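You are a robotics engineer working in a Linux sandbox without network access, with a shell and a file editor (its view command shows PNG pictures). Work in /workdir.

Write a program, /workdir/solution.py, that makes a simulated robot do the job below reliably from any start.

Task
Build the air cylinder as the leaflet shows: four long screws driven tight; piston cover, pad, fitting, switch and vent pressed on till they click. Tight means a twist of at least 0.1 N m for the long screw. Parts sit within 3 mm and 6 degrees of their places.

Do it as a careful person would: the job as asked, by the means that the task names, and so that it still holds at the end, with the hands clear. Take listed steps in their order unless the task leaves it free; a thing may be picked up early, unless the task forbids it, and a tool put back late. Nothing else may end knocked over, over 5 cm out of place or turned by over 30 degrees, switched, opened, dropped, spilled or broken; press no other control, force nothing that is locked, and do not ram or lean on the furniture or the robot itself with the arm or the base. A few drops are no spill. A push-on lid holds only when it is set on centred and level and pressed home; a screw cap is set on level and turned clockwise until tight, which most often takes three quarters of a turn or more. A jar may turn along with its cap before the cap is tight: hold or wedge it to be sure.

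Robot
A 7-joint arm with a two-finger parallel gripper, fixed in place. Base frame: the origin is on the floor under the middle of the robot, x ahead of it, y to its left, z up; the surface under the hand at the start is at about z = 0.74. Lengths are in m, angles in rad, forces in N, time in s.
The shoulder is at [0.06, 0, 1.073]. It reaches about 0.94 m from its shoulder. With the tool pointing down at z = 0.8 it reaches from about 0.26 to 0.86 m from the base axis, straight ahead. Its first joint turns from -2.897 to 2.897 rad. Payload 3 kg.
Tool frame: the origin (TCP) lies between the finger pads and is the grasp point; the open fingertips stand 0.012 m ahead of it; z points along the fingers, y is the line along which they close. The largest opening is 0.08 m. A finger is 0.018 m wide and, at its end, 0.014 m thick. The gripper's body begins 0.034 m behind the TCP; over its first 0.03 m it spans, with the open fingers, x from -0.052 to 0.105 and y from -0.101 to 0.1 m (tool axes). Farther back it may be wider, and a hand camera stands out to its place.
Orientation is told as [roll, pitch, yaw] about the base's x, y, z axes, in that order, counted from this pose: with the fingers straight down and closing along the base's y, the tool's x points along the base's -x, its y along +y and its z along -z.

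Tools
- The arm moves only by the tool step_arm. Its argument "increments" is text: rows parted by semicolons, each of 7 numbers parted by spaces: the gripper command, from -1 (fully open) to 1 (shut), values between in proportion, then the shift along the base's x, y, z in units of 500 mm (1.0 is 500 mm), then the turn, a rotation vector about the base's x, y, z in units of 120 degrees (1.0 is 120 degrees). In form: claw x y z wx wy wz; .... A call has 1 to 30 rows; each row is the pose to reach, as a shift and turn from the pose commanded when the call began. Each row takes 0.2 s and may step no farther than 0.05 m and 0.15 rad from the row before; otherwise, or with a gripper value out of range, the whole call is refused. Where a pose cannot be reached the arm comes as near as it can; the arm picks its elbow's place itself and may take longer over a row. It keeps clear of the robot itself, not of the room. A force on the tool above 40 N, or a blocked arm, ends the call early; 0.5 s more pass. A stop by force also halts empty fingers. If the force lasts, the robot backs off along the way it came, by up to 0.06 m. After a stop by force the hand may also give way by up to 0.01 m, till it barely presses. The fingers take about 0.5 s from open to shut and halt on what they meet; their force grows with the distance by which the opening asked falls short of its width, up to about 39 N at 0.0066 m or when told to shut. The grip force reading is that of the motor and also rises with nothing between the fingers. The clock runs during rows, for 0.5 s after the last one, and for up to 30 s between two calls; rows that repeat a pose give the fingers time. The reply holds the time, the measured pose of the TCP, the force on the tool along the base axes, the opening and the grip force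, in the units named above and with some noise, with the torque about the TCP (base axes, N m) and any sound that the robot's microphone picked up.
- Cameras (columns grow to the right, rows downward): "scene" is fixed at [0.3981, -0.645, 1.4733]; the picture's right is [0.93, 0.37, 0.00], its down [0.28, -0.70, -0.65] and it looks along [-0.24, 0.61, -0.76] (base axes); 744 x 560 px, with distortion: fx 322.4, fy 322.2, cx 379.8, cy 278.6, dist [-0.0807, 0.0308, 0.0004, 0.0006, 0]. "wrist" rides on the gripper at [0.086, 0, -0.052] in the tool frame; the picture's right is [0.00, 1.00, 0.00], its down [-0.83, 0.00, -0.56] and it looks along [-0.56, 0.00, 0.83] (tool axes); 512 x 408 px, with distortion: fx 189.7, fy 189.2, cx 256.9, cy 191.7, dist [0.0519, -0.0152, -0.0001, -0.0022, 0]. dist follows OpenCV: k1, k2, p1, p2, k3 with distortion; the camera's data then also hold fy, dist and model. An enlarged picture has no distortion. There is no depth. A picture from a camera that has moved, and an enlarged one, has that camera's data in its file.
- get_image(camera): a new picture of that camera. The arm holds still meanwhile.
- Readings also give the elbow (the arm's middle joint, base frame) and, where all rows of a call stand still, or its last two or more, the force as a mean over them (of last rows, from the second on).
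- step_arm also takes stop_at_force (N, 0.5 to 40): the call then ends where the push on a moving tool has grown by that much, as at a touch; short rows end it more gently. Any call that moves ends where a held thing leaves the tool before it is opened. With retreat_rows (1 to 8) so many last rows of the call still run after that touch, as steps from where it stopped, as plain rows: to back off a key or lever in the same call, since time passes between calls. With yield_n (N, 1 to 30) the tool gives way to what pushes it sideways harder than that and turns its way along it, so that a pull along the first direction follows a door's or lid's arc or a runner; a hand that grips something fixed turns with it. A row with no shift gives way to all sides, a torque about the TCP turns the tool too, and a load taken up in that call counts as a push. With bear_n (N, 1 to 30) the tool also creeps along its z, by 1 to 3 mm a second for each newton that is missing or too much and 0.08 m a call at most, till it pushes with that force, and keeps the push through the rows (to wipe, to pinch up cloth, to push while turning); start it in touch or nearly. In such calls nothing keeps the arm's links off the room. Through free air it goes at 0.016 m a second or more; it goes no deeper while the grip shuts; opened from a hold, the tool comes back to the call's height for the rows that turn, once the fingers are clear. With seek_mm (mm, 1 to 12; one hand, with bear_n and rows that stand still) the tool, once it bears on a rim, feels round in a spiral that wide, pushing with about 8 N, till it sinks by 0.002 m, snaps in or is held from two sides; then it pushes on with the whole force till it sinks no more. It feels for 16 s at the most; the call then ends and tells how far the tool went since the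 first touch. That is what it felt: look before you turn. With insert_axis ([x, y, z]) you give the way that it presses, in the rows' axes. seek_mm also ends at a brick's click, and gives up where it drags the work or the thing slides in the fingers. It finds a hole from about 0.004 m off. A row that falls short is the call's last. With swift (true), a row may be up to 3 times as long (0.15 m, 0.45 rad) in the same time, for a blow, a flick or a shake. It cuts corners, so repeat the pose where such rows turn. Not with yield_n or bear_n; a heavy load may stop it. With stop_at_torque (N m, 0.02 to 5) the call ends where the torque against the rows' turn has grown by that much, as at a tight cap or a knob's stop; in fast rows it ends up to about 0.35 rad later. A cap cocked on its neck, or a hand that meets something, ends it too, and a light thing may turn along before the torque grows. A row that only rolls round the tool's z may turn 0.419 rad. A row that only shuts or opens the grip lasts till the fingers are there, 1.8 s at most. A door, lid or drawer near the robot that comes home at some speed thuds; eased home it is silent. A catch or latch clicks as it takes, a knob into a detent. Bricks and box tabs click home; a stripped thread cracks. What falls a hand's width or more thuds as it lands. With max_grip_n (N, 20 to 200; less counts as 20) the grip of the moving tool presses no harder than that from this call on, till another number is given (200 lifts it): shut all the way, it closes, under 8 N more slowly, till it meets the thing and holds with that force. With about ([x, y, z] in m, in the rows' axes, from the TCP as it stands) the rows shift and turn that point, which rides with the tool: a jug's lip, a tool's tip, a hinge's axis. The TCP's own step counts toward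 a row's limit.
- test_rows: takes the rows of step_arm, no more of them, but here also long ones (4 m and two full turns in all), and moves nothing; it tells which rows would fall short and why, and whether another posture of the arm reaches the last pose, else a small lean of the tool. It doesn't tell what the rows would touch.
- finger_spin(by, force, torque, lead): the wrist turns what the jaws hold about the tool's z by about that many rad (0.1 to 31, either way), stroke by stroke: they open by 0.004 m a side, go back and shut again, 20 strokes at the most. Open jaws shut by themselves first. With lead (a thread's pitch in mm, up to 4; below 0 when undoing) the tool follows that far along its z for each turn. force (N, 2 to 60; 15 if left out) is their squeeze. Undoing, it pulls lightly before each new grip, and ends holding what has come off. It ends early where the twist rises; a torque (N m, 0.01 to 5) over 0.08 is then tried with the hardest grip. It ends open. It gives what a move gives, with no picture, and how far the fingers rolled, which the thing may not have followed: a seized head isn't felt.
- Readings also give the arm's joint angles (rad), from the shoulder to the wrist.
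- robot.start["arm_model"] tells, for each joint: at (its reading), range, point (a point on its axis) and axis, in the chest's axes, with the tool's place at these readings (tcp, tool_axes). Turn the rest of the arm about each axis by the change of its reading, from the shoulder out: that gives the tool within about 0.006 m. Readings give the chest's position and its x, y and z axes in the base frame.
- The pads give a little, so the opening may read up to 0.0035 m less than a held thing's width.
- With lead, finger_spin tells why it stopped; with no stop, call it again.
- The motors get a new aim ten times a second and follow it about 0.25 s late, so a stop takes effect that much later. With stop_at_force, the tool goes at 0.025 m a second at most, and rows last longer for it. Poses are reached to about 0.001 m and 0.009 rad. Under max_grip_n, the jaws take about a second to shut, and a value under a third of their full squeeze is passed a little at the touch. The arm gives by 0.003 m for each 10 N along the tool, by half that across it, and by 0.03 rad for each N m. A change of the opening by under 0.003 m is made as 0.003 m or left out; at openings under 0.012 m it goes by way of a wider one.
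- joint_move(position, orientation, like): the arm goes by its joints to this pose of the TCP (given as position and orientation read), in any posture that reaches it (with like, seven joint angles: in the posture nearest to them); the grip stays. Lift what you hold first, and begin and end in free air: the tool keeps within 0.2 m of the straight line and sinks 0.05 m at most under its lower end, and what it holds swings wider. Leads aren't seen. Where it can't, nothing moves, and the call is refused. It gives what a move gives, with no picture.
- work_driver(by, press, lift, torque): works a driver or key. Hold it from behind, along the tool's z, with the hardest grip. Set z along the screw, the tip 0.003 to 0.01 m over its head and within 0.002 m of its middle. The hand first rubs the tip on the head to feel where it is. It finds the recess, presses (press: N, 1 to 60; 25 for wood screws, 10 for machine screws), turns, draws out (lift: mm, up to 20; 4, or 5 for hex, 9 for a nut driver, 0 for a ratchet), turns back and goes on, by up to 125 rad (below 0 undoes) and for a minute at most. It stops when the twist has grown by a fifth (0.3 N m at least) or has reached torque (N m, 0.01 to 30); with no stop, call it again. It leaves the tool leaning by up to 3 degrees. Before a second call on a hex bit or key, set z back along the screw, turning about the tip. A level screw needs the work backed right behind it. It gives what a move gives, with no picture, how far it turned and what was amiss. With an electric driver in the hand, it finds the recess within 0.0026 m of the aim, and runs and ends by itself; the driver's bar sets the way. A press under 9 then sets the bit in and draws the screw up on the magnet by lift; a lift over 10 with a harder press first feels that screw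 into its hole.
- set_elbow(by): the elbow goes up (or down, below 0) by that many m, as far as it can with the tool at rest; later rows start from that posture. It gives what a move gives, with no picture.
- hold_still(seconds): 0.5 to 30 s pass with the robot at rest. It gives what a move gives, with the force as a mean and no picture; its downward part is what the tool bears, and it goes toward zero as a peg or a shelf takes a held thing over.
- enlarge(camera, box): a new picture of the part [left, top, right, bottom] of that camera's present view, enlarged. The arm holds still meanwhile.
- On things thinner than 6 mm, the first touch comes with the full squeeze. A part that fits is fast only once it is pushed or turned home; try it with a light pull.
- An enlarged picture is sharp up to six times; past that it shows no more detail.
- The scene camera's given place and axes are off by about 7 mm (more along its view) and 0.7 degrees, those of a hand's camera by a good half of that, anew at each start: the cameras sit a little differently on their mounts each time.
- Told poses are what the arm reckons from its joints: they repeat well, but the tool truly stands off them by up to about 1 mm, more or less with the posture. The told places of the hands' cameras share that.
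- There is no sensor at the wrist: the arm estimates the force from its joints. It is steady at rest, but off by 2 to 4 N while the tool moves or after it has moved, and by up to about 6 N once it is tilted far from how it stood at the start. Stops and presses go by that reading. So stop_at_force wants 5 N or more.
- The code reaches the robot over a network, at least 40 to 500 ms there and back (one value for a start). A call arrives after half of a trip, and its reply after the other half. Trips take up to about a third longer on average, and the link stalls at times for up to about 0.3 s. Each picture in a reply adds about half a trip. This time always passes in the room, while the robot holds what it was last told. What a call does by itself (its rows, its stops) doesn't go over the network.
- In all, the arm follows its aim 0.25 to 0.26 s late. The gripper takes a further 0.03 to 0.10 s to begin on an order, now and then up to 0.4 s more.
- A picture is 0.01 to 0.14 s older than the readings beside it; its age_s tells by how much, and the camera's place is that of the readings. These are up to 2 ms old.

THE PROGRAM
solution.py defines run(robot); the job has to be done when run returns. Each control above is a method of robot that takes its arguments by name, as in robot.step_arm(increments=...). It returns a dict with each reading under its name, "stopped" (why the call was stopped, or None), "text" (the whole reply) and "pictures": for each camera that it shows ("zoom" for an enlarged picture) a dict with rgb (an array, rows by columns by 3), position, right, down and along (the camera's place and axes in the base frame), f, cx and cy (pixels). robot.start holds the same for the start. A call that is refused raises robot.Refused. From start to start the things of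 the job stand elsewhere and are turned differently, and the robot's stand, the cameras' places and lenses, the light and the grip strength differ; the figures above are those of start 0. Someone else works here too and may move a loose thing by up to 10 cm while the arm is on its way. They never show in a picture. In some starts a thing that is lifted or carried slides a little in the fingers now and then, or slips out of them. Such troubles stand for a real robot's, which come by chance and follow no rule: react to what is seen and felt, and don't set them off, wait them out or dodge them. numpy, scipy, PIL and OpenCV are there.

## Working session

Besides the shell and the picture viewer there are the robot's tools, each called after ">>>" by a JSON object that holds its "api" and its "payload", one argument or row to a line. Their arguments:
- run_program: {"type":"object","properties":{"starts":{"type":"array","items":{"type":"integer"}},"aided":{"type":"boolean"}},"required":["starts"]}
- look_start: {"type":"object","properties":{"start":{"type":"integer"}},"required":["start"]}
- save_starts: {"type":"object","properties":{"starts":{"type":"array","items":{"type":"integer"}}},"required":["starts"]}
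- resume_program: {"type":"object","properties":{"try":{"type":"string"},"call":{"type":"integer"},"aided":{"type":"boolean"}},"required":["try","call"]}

Start 0 reads:
clock: 0.0
position: [0.3674, 0.3172, 1.0122]
orientation: [0.0, -0.002, 0.0]
ft_force: [0.0, 0.0, 0.0]
moment: [0.0, 0.0, 0.0]
gripper_width: 0.0799
grip_force: 0.0
joint angles: [0.785, -0.241, 0.014, 2.501, 0.002, 0.881, 0.799]
elbow: [0.0619, 0.004, 1.4001]
chest position: [-0.0001, 0.0, 1.0731]
chest axes: [[1.0, 0.0, 0.0], [0.0, 1.0, 0.0], [0.0, 0.0, 1.0]]
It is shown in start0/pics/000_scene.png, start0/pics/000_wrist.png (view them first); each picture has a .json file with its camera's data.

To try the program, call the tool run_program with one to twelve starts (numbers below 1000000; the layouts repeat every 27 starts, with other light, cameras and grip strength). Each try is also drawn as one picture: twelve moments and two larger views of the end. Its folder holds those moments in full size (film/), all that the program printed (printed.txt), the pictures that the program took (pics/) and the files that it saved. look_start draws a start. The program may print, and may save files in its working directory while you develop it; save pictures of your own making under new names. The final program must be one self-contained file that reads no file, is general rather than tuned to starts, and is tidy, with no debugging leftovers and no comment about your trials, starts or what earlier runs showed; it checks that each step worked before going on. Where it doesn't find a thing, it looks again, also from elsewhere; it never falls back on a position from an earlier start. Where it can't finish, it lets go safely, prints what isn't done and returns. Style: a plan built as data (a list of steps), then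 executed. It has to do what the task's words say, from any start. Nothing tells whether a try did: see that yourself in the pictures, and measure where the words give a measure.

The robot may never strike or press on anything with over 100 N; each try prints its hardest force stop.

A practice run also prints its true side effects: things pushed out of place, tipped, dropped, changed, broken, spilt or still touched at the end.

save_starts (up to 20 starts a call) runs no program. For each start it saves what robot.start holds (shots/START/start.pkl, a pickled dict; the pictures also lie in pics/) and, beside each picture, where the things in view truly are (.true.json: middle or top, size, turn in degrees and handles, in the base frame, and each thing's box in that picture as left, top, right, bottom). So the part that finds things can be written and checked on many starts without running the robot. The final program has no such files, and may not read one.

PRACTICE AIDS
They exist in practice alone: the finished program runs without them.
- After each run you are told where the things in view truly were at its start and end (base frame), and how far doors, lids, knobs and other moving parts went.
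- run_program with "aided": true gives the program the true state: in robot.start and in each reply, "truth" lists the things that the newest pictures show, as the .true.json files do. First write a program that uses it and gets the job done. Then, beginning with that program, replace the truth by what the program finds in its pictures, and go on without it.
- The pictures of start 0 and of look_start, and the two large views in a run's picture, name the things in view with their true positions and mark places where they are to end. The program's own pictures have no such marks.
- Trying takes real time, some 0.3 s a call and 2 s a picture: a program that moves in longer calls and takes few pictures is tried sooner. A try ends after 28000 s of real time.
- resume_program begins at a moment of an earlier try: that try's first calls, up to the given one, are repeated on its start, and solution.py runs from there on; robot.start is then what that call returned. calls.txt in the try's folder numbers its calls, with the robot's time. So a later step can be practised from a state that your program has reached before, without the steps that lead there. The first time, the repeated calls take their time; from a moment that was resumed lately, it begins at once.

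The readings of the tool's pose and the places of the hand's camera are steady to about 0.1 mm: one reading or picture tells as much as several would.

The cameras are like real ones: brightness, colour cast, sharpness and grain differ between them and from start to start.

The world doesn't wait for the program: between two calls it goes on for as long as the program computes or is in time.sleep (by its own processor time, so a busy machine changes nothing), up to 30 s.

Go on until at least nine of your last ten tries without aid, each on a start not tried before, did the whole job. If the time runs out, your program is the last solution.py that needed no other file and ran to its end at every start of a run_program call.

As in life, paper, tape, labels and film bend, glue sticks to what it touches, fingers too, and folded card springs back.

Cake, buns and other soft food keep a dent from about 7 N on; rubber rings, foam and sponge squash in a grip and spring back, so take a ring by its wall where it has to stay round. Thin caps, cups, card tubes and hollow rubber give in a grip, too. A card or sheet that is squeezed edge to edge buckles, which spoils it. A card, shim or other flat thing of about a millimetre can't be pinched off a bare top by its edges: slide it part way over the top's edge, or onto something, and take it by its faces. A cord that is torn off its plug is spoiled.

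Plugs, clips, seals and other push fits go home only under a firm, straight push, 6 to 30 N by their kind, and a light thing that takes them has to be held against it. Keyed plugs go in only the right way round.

```bash
cd /workdir; ls -laR . | head -50; cat start0/pics/*.json; nproc; free -g; python3 -c "import numpy, scipy, cv2, PIL, sys; print(sys.version, numpy.__version__, scipy.__version__, cv2.__version__, PIL.__version__)"
```

```text
.:
total 16
drwxr-xr-x  4 agent agent 4096 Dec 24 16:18 .
drwxr-xr-x 22 root  root  4096 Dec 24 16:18 ..
drwxr-xr-x  2 agent agent 4096 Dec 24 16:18 pics
drwxr-xr-x  3 agent agent 4096 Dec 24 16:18 start0

./pics:
total 8
drwxr-xr-x 2 agent agent 4096 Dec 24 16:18 .
drwxr-xr-x 4 agent agent 4096 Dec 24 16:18 ..

./start0:
total 12
drwxr-xr-x 3 agent agent 4096 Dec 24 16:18 .
drwxr-xr-x 4 agent agent 4096 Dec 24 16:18 ..
drwxr-xr-x 2 agent agent 4096 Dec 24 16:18 pics

./start0/pics:
total 880
drwxr-xr-x 2 agent agent   4096 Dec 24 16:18 .
drwxr-xr-x 3 agent agent   4096 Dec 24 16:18 ..
-rw-r--r-- 1 agent agent    275 Jan  1  1970 000_scene.json
-rw-r--r-- 1 agent agent 582508 Jan  1  1970 000_scene.png
-rw-r--r-- 1 agent agent    273 Jan  1  1970 000_wrist.json
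-rw-r--r-- 1 agent agent 297522 Jan  1  1970 000_wrist.png
{"position": [0.3981, -0.645, 1.4733], "right": [0.9304, 0.3666, 0.0], "down": [0.2776, -0.7045, -0.6532], "along": [-0.2395, 0.6078, -0.7572], "f": 322.4, "cx": 379.8, "cy": 278.6, "fy": 322.2, "dist": [-0.0807, 0.0308, 0.0004, 0.0006, 0], "model": "radial", "age_s": 0.057}{"position": [0.2809, 0.316, 1.064], "right": [-0.0027, 1.0, 0.0014], "down": [0.8256, 0.0014, 0.5642], "along": [0.5642, 0.0027, -0.8256], "f": 189.7, "cx": 256.9, "cy": 191.7, "fy": 189.2, "dist": [0.0519, -0.0152, -0.0001, -0.0022, 0], "model": "radial", "age_s": 0.043}2
               total        used        free      shared  buff/cache   available
Mem:               3           0           3           0           0           3
Swap:              0           0           0
3.13.15 (main, Aug  5 2026, 12:25:43) [GCC 15.3.0] 2.3.5 1.16.1 4.12.0 12.3.0
```

View /workdir/start0/pics/000_scene.png

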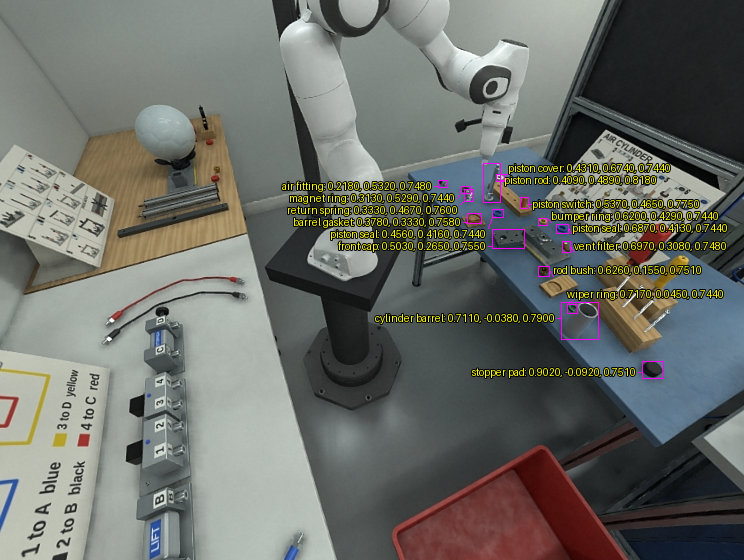

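View /workdir/start0/pics/000_wrist.png

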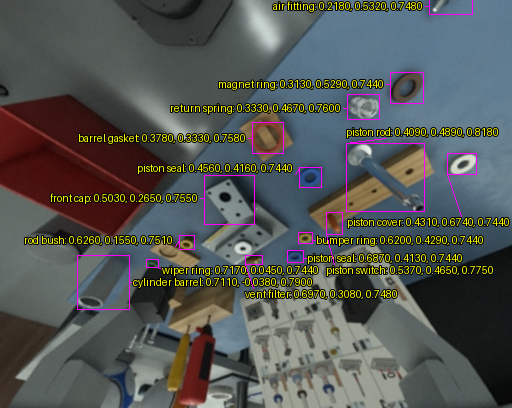

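>>> {"api": "save_starts", "payload": {
  "starts": [0,1,2,3,4,5,6,7,8,9,10,11,12,13]
}}

```text
shots/0: start.pkl, pics/000_scene.true.json, pics/000_wrist.true.json
shots/1: start.pkl, pics/000_scene.true.json, pics/000_wrist.true.json
shots/2: start.pkl, pics/000_scene.true.json, pics/000_wrist.true.json
shots/3: start.pkl, pics/000_scene.true.json, pics/000_wrist.true.json
shots/4: start.pkl, pics/000_scene.true.json, pics/000_wrist.true.json
shots/5: start.pkl, pics/000_scene.true.json, pics/000_wrist.true.json
shots/6: start.pkl, pics/000_scene.true.json, pics/000_wrist.true.json
shots/7: start.pkl, pics/000_scene.true.json, pics/000_wrist.true.json
shots/8: start.pkl, pics/000_scene.true.json, pics/000_wrist.true.json
shots/9: start.pkl, pics/000_scene.true.json, pics/000_wrist.true.json
shots/10: start.pkl, pics/000_scene.true.json, pics/000_wrist.true.json
shots/11: start.pkl, pics/000_scene.true.json, pics/000_wrist.true.json
shots/12: start.pkl, pics/000_scene.true.json, pics/000_wrist.true.json
shots/13: start.pkl, pics/000_scene.true.json, pics/000_wrist.true.json
```

>>> {"api": "look_start", "payload": {
  "start": 1
}}

```text
clock: 0.0
position: [-0.0226, 0.4848, 1.0597]
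orientation: [0.0, 0.0, 0.0]
ft_force: [0.0, 0.0, 0.0]
moment: [0.0, 0.0, 0.0]
gripper_width: 0.0799
grip_force: 0.1
joint angles: [0.805, -0.248, 0.894, 2.271, 0.223, 1.038, 1.569]
elbow: [-0.005, 0.0249, 1.3921]
chest position: [0.0, -0.0003, 1.073]
chest axes: [[1.0, -0.0002, 0.0], [0.0002, 1.0, 0.0], [0.0, 0.0, 1.0]]
pictures: runs/002_start1/pics/000_scene.png, runs/002_start1/pics/000_wrist.png
```

```bash
cd /workdir; cat shots/0/pics/000_scene.true.json; echo; cat shots/0/pics/000_wrist.true.json; echo; python3 -c "
import pickle
d=pickle.load(open('shots/0/start.pkl','rb'))
for k,v in d.items():
    if k=='pictures':
        for c,p in v.items(): print(c,{a:(b if a!='rgb' else b.shape) for a,b in p.items()})
    else: print(k,repr(v))
"
```

```text
{"time_s": 0.0, "things": [{"name": "piston rod", "centre": [0.409, 0.489, 0.818], "size": [0.037, 0.037, 0.156], "yaw": -143.0, "tilt": 0, "foot_top_z": [0.74, 0.895], "box": [483, 163, 500, 202]}, {"name": "piston seal", "centre": [0.687, 0.413, 0.744], "size": [0.039, 0.039, 0.008], "yaw": -152.0, "tilt": 0, "foot_top_z": [0.74, 0.748], "box": [556, 224, 568, 233]}, {"name": "magnet ring", "centre": [0.313, 0.529, 0.744], "size": [0.037, 0.037, 0.008], "yaw": 25.0, "tilt": 0, "foot_top_z": [0.74, 0.748], "box": [461, 186, 470, 193]}, {"name": "piston seal", "centre": [0.456, 0.416, 0.744], "size": [0.039, 0.039, 0.008], "yaw": 70.0, "tilt": 0, "foot_top_z": [0.74, 0.748], "box": [492, 209, 503, 217]}, {"name": "return spring", "centre": [0.333, 0.467, 0.76], "size": [0.026, 0.026, 0.04], "yaw": -177.0, "tilt": 0, "foot_top_z": [0.74, 0.78], "box": [464, 189, 473, 201]}, {"name": "bumper ring", "centre": [0.62, 0.429, 0.744], "size": [0.03, 0.03, 0.008], "yaw": -141.0, "tilt": 0, "foot_top_z": [0.74, 0.748], "box":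 [538, 218, 547, 225]}, {"name": "barrel gasket", "centre": [0.378, 0.333, 0.758], "size": [0.05, 0.05, 0.004], "yaw": -56.0, "tilt": 0, "foot_top_z": [0.756, 0.76], "box": [467, 213, 481, 223]}, {"name": "cylinder barrel", "centre": [0.711, -0.038, 0.79], "size": [0.048, 0.048, 0.1], "yaw": -29.0, "tilt": 0, "foot_top_z": [0.74, 0.84], "box": [561, 302, 598, 339]}, {"name": "front cap", "centre": [0.503, 0.265, 0.755], "size": [0.058, 0.089, 0.024], "yaw": -61.0, "tilt": 5, "foot_top_z": [0.738, 0.771], "box": [492, 229, 524, 248]}, {"name": "rod bush", "centre": [0.626, 0.155, 0.751], "size": [0.03, 0.03, 0.021], "yaw": -103.0, "tilt": 0, "foot_top_z": [0.74, 0.761], "box": [538, 266, 549, 276]}, {"name": "wiper ring", "centre": [0.717, 0.045, 0.744], "size": [0.026, 0.026, 0.008], "yaw": 130.0, "tilt": 0, "foot_top_z": [0.74, 0.748], "box": [567, 304, 577, 313]}, {"name": "piston cover", "centre": [0.431, 0.674, 0.744], "size": [0.037, 0.037, 0.008], "yaw": 36.0, "tilt": 0, "foot_top_z": [0.74, 0.748], "box": [496, 174, 504, 181]}, {"name": "stopper pad", "centre": [0.902, -0.092, 0.751], "size": [0.036, 0.036, 0.023], "yaw": -88.0, "tilt": 0, "foot_top_z": [0.74, 0.763], "box": [642, 361, 663, 378]}, {"name": "air fitting", "centre": [0.218, 0.532, 0.748], "size": [0.016, 0.018, 0.038], "yaw": 149.0, "tilt": 91, "foot_top_z": [0.74, 0.756], "box": [438, 180, 447, 187]}, {"name": "vent filter", "centre": [0.697, 0.308, 0.748], "size": [0.017, 0.02, 0.044], "yaw": 112.0, "tilt": 92, "foot_top_z": [0.739, 0.758], "box": [562, 241, 570, 252]}, {"name": "piston switch", "centre": [0.537, 0.465, 0.775], "size": [0.012, 0.016, 0.054], "yaw": -48.0, "tilt": 0, "foot_top_z": [0.748, 0.802], "box": [520, 197, 528, 208]}]}
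{"time_s": 0.0, "things": [{"name": "piston rod", "centre": [0.409, 0.489, 0.818], "size": [0.037, 0.037, 0.156], "yaw": -143.0, "tilt": 0, "foot_top_z": [0.74, 0.895], "box": [346, 143, 424, 211]}, {"name": "piston seal", "centre": [0.687, 0.413, 0.744], "size": [0.039, 0.039, 0.008], "yaw": -152.0, "tilt": 0, "foot_top_z": [0.74, 0.748], "box": [287, 250, 303, 262]}, {"name": "magnet ring", "centre": [0.313, 0.529, 0.744], "size": [0.037, 0.037, 0.008], "yaw": 25.0, "tilt": 0, "foot_top_z": [0.74, 0.748], "box": [390, 72, 423, 103]}, {"name": "piston seal", "centre": [0.456, 0.416, 0.744], "size": [0.039, 0.039, 0.008], "yaw": 70.0, "tilt": 0, "foot_top_z": [0.74, 0.748], "box": [299, 167, 321, 187]}, {"name": "return spring", "centre": [0.333, 0.467, 0.76], "size": [0.026, 0.026, 0.04], "yaw": -177.0, "tilt": 0, "foot_top_z": [0.74, 0.78], "box": [347, 94, 379, 119]}, {"name": "bumper ring", "centre": [0.62, 0.429, 0.744], "size": [0.03, 0.03, 0.008], "yaw": -141.0, "tilt": 0, "foot_top_z": [0.74, 0.748], "box": [298, 232, 312, 243]}, {"name": "barrel gasket", "centre": [0.378, 0.333, 0.758], "size": [0.05, 0.05, 0.004], "yaw": -56.0, "tilt": 0, "foot_top_z": [0.756, 0.76], "box": [252, 122, 283, 153]}, {"name": "cylinder barrel", "centre": [0.711, -0.038, 0.79], "size": [0.048, 0.048, 0.1], "yaw": -29.0, "tilt": 0, "foot_top_z": [0.74, 0.84], "box": [77, 255, 129, 309]}, {"name": "front cap", "centre": [0.503, 0.265, 0.755], "size": [0.058, 0.089, 0.024], "yaw": -61.0, "tilt": 5, "foot_top_z": [0.738, 0.771], "box": [204, 175, 254, 224]}, {"name": "rod bush", "centre": [0.626, 0.155, 0.751], "size": [0.03, 0.03, 0.021], "yaw": -103.0, "tilt": 0, "foot_top_z": [0.74, 0.761], "box": [179, 235, 194, 249]}, {"name": "wiper ring", "centre": [0.717, 0.045, 0.744], "size":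 [0.026, 0.026, 0.008], "yaw": 130.0, "tilt": 0, "foot_top_z": [0.74, 0.748], "box": [146, 259, 158, 267]}, {"name": "piston cover", "centre": [0.431, 0.674, 0.744], "size": [0.037, 0.037, 0.008], "yaw": 36.0, "tilt": 0, "foot_top_z": [0.74, 0.748], "box": [447, 153, 476, 174]}, {"name": "stopper pad", "centre": [0.902, -0.092, 0.751], "size": [0.036, 0.036, 0.023], "yaw": -88.0, "tilt": 0, "foot_top_z": [0.74, 0.763]}, {"name": "air fitting", "centre": [0.218, 0.532, 0.748], "size": [0.016, 0.018, 0.038], "yaw": 149.0, "tilt": 91, "foot_top_z": [0.74, 0.756], "box": [429, -34, 472, 14]}, {"name": "vent filter", "centre": [0.697, 0.308, 0.748], "size": [0.017, 0.02, 0.044], "yaw": 112.0, "tilt": 92, "foot_top_z": [0.739, 0.758], "box": [245, 255, 262, 264]}, {"name": "piston switch", "centre": [0.537, 0.465, 0.775], "size": [0.012, 0.016, 0.054], "yaw": -48.0, "tilt": 0, "foot_top_z": [0.748, 0.802], "box": [326, 212, 342, 234]}]}
stopped None
text 'clock: 0.0\nposition: [0.3674, 0.3172, 1.0122]\norientation: [0.0, -0.002, 0.0]\nft_force: [0.0, 0.0, 0.0]\nmoment: [0.0, 0.0, 0.0]\ngripper_width: 0.0799\ngrip_force: 0.0\njoint angles: [0.785, -0.241, 0.014, 2.501, 0.002, 0.881, 0.799]\nelbow: [0.0619, 0.004, 1.4001]\nchest position: [-0.0001, 0.0, 1.0731]\nchest axes: [[1.0, 0.0, 0.0], [0.0, 1.0, 0.0], [0.0, 0.0, 1.0]]'
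clock 0.0
position [0.3674, 0.3172, 1.0122]
orientation [0.0, -0.002, 0.0]
ft_force [0.0, 0.0, 0.0]
moment [0.0, 0.0, 0.0]
gripper_width 0.0799
grip_force 0.0
joint angles [0.785, -0.241, 0.014, 2.501, 0.002, 0.881, 0.799]
elbow [0.0619, 0.004, 1.4001]
chest position [-0.0001, 0.0, 1.0731]
chest axes [[1.0, 0.0, 0.0], [0.0, 1.0, 0.0], [0.0, 0.0, 1.0]]
scene {'position': array([ 0.3981, -0.645 ,  1.4733]), 'right': array([0.9304, 0.3666, 0.    ]), 'down': array([ 0.2776, -0.7045, -0.6532]), 'along': array([-0.2395,  0.6078, -0.7572]), 'f': 322.4, 'cx': 379.8, 'cy': 278.6, 'fy': 322.2, 'dist': array([-0.0807,  0.0308,  0.0004,  0.0006,  0.    ]), 'model': 'radial', 'age_s': 0.057, 'rgb': (560, 744, 3)}
wrist {'position': array([0.2809, 0.316 , 1.064 ]), 'right': array([-0.0027,  1.    ,  0.0014]), 'down': array([0.8256, 0.0014, 0.5642]), 'along': array([ 0.5642,  0.0027, -0.8256]), 'f': 189.7, 'cx': 256.9, 'cy': 191.7, 'fy': 189.2, 'dist': array([ 0.0519, -0.0152, -0.0001, -0.0022,  0.    ]), 'model': 'radial', 'age_s': 0.043, 'rgb': (408, 512, 3)}
arm_model {'at': [0.78627, -0.2412, 0.01484, 2.50106, 0.00227, 0.88087, 0.79866], 'range': [[-2.86234, 2.86234], [-1.72788, 1.72788], [-2.86234, 2.86234], [0.10472, 3.03687], [-2.86234, 2.86234], [-0.57596, 3.12414], [-3.64774, 2.07694]], 'point': [[0.06, 0.0, 0.0], [0.06, 0.0, 0.0], [0.0067, -0.0534, 0.3069], [0.0624, 0.0041, 0.3266], [0.3057, 0.2541, 0.1461], [0.3057, 0.2541, 0.1461], [0.3673, 0.3171, 0.0392]], 'axis': [[0.0, 0.0, 1.0], [-0.7077, 0.7065, 0.0], [-0.1688, -0.1691, 0.971], [-0.7178, 0.6963, -0.0035], [0.539, 0.5524, -0.6358], [-0.7168, 0.6973, -0.0018], [0.0019, -0.0005, -1.0]], 'slides': [False, False, False, False, False, False, False], 'tcp': [0.3675, 0.317, -0.0608], 'tool_axes': [[-1.0, -0.0005, -0.0019], [-0.0005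, 1.0, -0.0005], [0.0019, -0.0005, -1.0]]}
```

View /workdir/runs/002_start1/pics/000_scene.png

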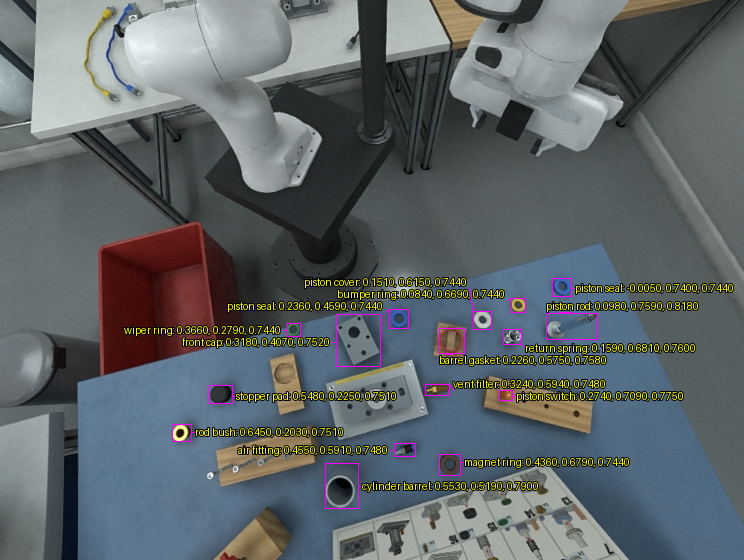

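View /workdir/runs/002_start1/pics/000_wrist.png

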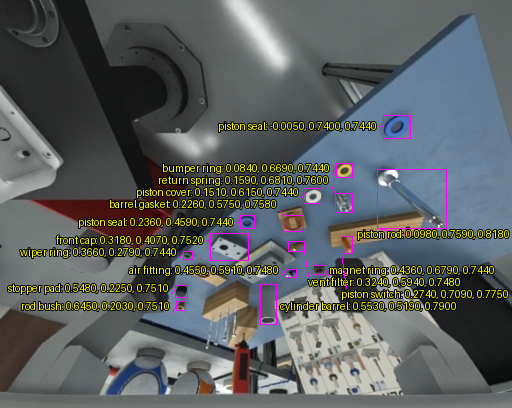

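```bash
cd /workdir; mkdir -p dev; cat > dev/mont.py <<'E'
import pickle,sys,numpy as np,cv2
def mont(ims,cols,scale=1.0):
    h=max(i.shape[0] for i in ims);w=max(i.shape[1] for i in ims)
    rows=(len(ims)+cols-1)//cols
    M=np.zeros((rows*h,cols*w,3),np.uint8)
    for k,i in enumerate(ims):
        M[k//cols*h:k//cols*h+i.shape[0],k%cols*w:k%cols*w+i.shape[1]]=i
    if scale!=1: M=cv2.resize(M,None,fx=scale,fy=scale,interpolation=cv2.INTER_AREA)
    return M
if __name__=='__main__':
    for a in range(0,14,6):
        ims=[]
        for s in range(a,min(a+6,14)):
            d=pickle.load(open(f'shots/{s}/start.pkl','rb'))
            im=d['pictures']['scene']['rgb'][...,::-1].copy()
            cv2.putText(im,str(s),(10,30),0,1,(0,255,255),2)
            ims.append(im)
            print(s,d['position'],d['orientation'],d['pictures']['scene']['position'],d['pictures']['scene']['f'],d['pictures']['wrist']['f'],d['pictures']['wrist']['rgb'].shape,d['pictures']['scene']['rgb'].shape,d['chest position'],d['joint angles'])
        cv2.imwrite(f'dev/m{a}.png',mont(ims,3,0.85))
E
python3 dev/mont.py
```

```text
0 [0.3674, 0.3172, 1.0122] [0.0, -0.002, 0.0] [ 0.3981 -0.645   1.4733] 322.4 189.7 (408, 512, 3) (560, 744, 3) [-0.0001, 0.0, 1.0731] [0.785, -0.241, 0.014, 2.501, 0.002, 0.881, 0.799]
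1 [-0.0226, 0.4848, 1.0597] [0.0, 0.0, 0.0] [0.3977 0.4987 1.4717] 350.6 189.7 (408, 512, 3) (560, 744, 3) [0.0, -0.0003, 1.073] [0.805, -0.248, 0.894, 2.271, 0.223, 1.038, 1.569]
2 [0.2376, 0.49, 1.0054] [0.0, -0.002, 0.005] [ 0.3985 -0.6431  1.4755] 416.0 189.7 (408, 512, 3) (560, 744, 3) [-0.0, -0.0001, 1.0731] [1.211, 0.0, 0.012, 2.25, -0.002, 0.894, 1.22]
3 [0.4918, 0.0393, 1.0659] [0.0, 0.0, 0.0] [ 0.0541 -0.645   1.4745] 340.8 189.7 (408, 512, 3) (560, 744, 3) [-0.0, -0.0001, 1.073] [0.086, -0.337, 0.005, 2.445, 0.002, 1.033, 0.089]
4 [0.469, 0.0195, 1.0546] [0.0, 0.0, -0.002] [ 0.2206 -0.4937  1.3143] 379.4 189.7 (408, 512, 3) (560, 744, 3) [-0.0001, -0.0001, 1.073] [0.038, -0.401, 0.009, 2.534, 0.005, 1.009, 0.045]
5 [0.4586, -0.1215, 1.0225] [0.0, 0.0, 0.0] [0.3982 0.6456 1.4729] 359.7 189.7 (408, 512, 3) (560, 744, 3) [0.0001, 0.0002, 1.0728] [-0.01, -0.347, -0.281, 2.56, -0.119, 0.92, -0.204]
6 [0.26, 0.427, 1.0112] [0.0, 0.0, 0.0] [ 0.3948 -0.4917  1.469 ] 378.2 189.7 (408, 512, 3) (560, 744, 3) [-0.0001, -0.0, 1.0731] [1.129, -0.15, 0.003, 2.409, 0.002, 0.883, 1.133]
7 [0.3859, -0.2941, 1.049] [0.0, 0.0, 0.0] [ 0.399  -0.6463  1.4722] 343.8 189.7 (408, 512, 3) (560, 744, 3) [0.0002, -0.0, 1.073] [0.127, -0.44, -0.813, 2.443, -0.367, 1.042, -0.445]
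8 [0.0605, 0.4471, 1.0019] [0.0, 0.0, -0.002] [ 0.3987 -0.4931  1.3154] 386.6 189.7 (408, 512, 3) (560, 744, 3) [0.0001, -0.0001, 1.073] [1.141, -0.229, 0.426, 2.494, 0.124, 0.859, 1.477]
9 [0.434, -0.072, 1.0286] [0.0, 0.0, 0.0] [ 0.2234 -0.6447  1.3144] 353.4 189.7 (408, 512, 3) (560, 744, 3) [-0.0, 0.0001, 1.073] [-0.175, -0.463, -0.017, 2.656, -0.009, 0.948, -0.183]
10 [0.4374, 0.2099, 1.0619] [0.0, 0.0, -0.002] [ 0.2233 -0.6428  1.3177] 352.2 189.7 (408, 512, 3) (560, 744, 3) [0.0, 0.0002, 1.0729] [0.478, -0.339, 0.028, 2.456, 0.01, 1.023, 0.499]
11 [0.3248, 0.4556, 1.0687] [-0.002, 0.0, 0.002] [ 0.4031 -0.4929  1.3172] 323.4 189.7 (408, 512, 3) (560, 744, 3) [-0.0002, 0.0001, 1.0728] [1.042, -0.058, 0.002, 2.143, 0.0, 1.058, 1.042]
12 [0.4929, 0.126, 1.0287] [0.0, 0.0, 0.0] [ 0.2184 -0.644   1.4743] 381.9 189.7 (408, 512, 3) (560, 744, 3) [0.0002, -0.0001, 1.073] [0.276, -0.237, 0.007, 2.45, 0.002, 0.929, 0.281]
13 [0.5174, -0.1338, 1.0923] [0.0, 0.002, 0.0] [ 0.2231 -0.4938  1.3152] 413.0 189.7 (408, 512, 3) (560, 744, 3) [0.0002, 0.0, 1.0729] [0.112, -0.246, -0.374, 2.267, -0.099, 1.107, -0.206]
```

View /workdir/dev/m0.png

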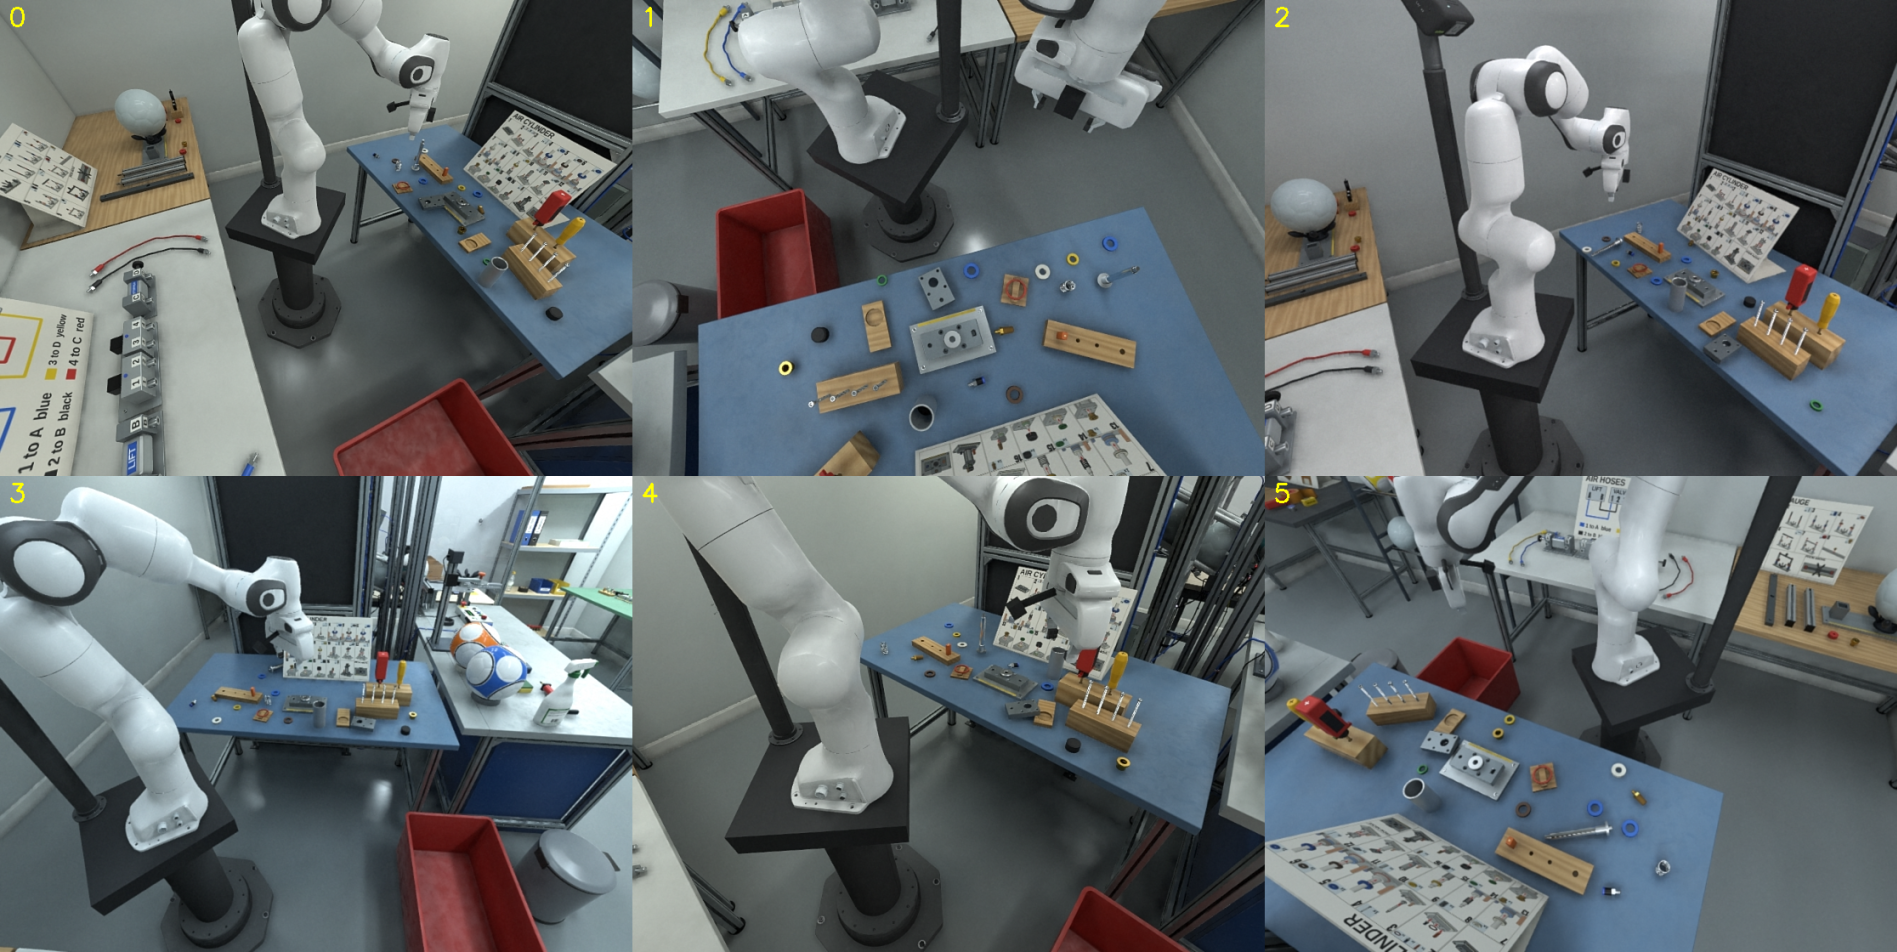

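>>> {"api": "save_starts", "payload": {
  "starts": [14,15,16,17,18,19,20,21,22,23,24,25,26,27,28,29]
}}

```text
shots/14: start.pkl, pics/000_scene.true.json, pics/000_wrist.true.json
shots/15: start.pkl, pics/000_scene.true.json, pics/000_wrist.true.json
shots/16: start.pkl, pics/000_scene.true.json, pics/000_wrist.true.json
shots/17: start.pkl, pics/000_scene.true.json, pics/000_wrist.true.json
shots/18: start.pkl, pics/000_scene.true.json, pics/000_wrist.true.json
shots/19: start.pkl, pics/000_scene.true.json, pics/000_wrist.true.json
shots/20: start.pkl, pics/000_scene.true.json, pics/000_wrist.true.json
shots/21: start.pkl, pics/000_scene.true.json, pics/000_wrist.true.json
shots/22: start.pkl, pics/000_scene.true.json, pics/000_wrist.true.json
shots/23: start.pkl, pics/000_scene.true.json, pics/000_wrist.true.json
shots/24: start.pkl, pics/000_scene.true.json, pics/000_wrist.true.json
shots/25: start.pkl, pics/000_scene.true.json, pics/000_wrist.true.json
shots/26: start.pkl, pics/000_scene.true.json, pics/000_wrist.true.json
shots/27: start.pkl, pics/000_scene.true.json, pics/000_wrist.true.json
shots/28: start.pkl, pics/000_scene.true.json, pics/000_wrist.true.json
shots/29: start.pkl, pics/000_scene.true.json, pics/000_wrist.true.json
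```

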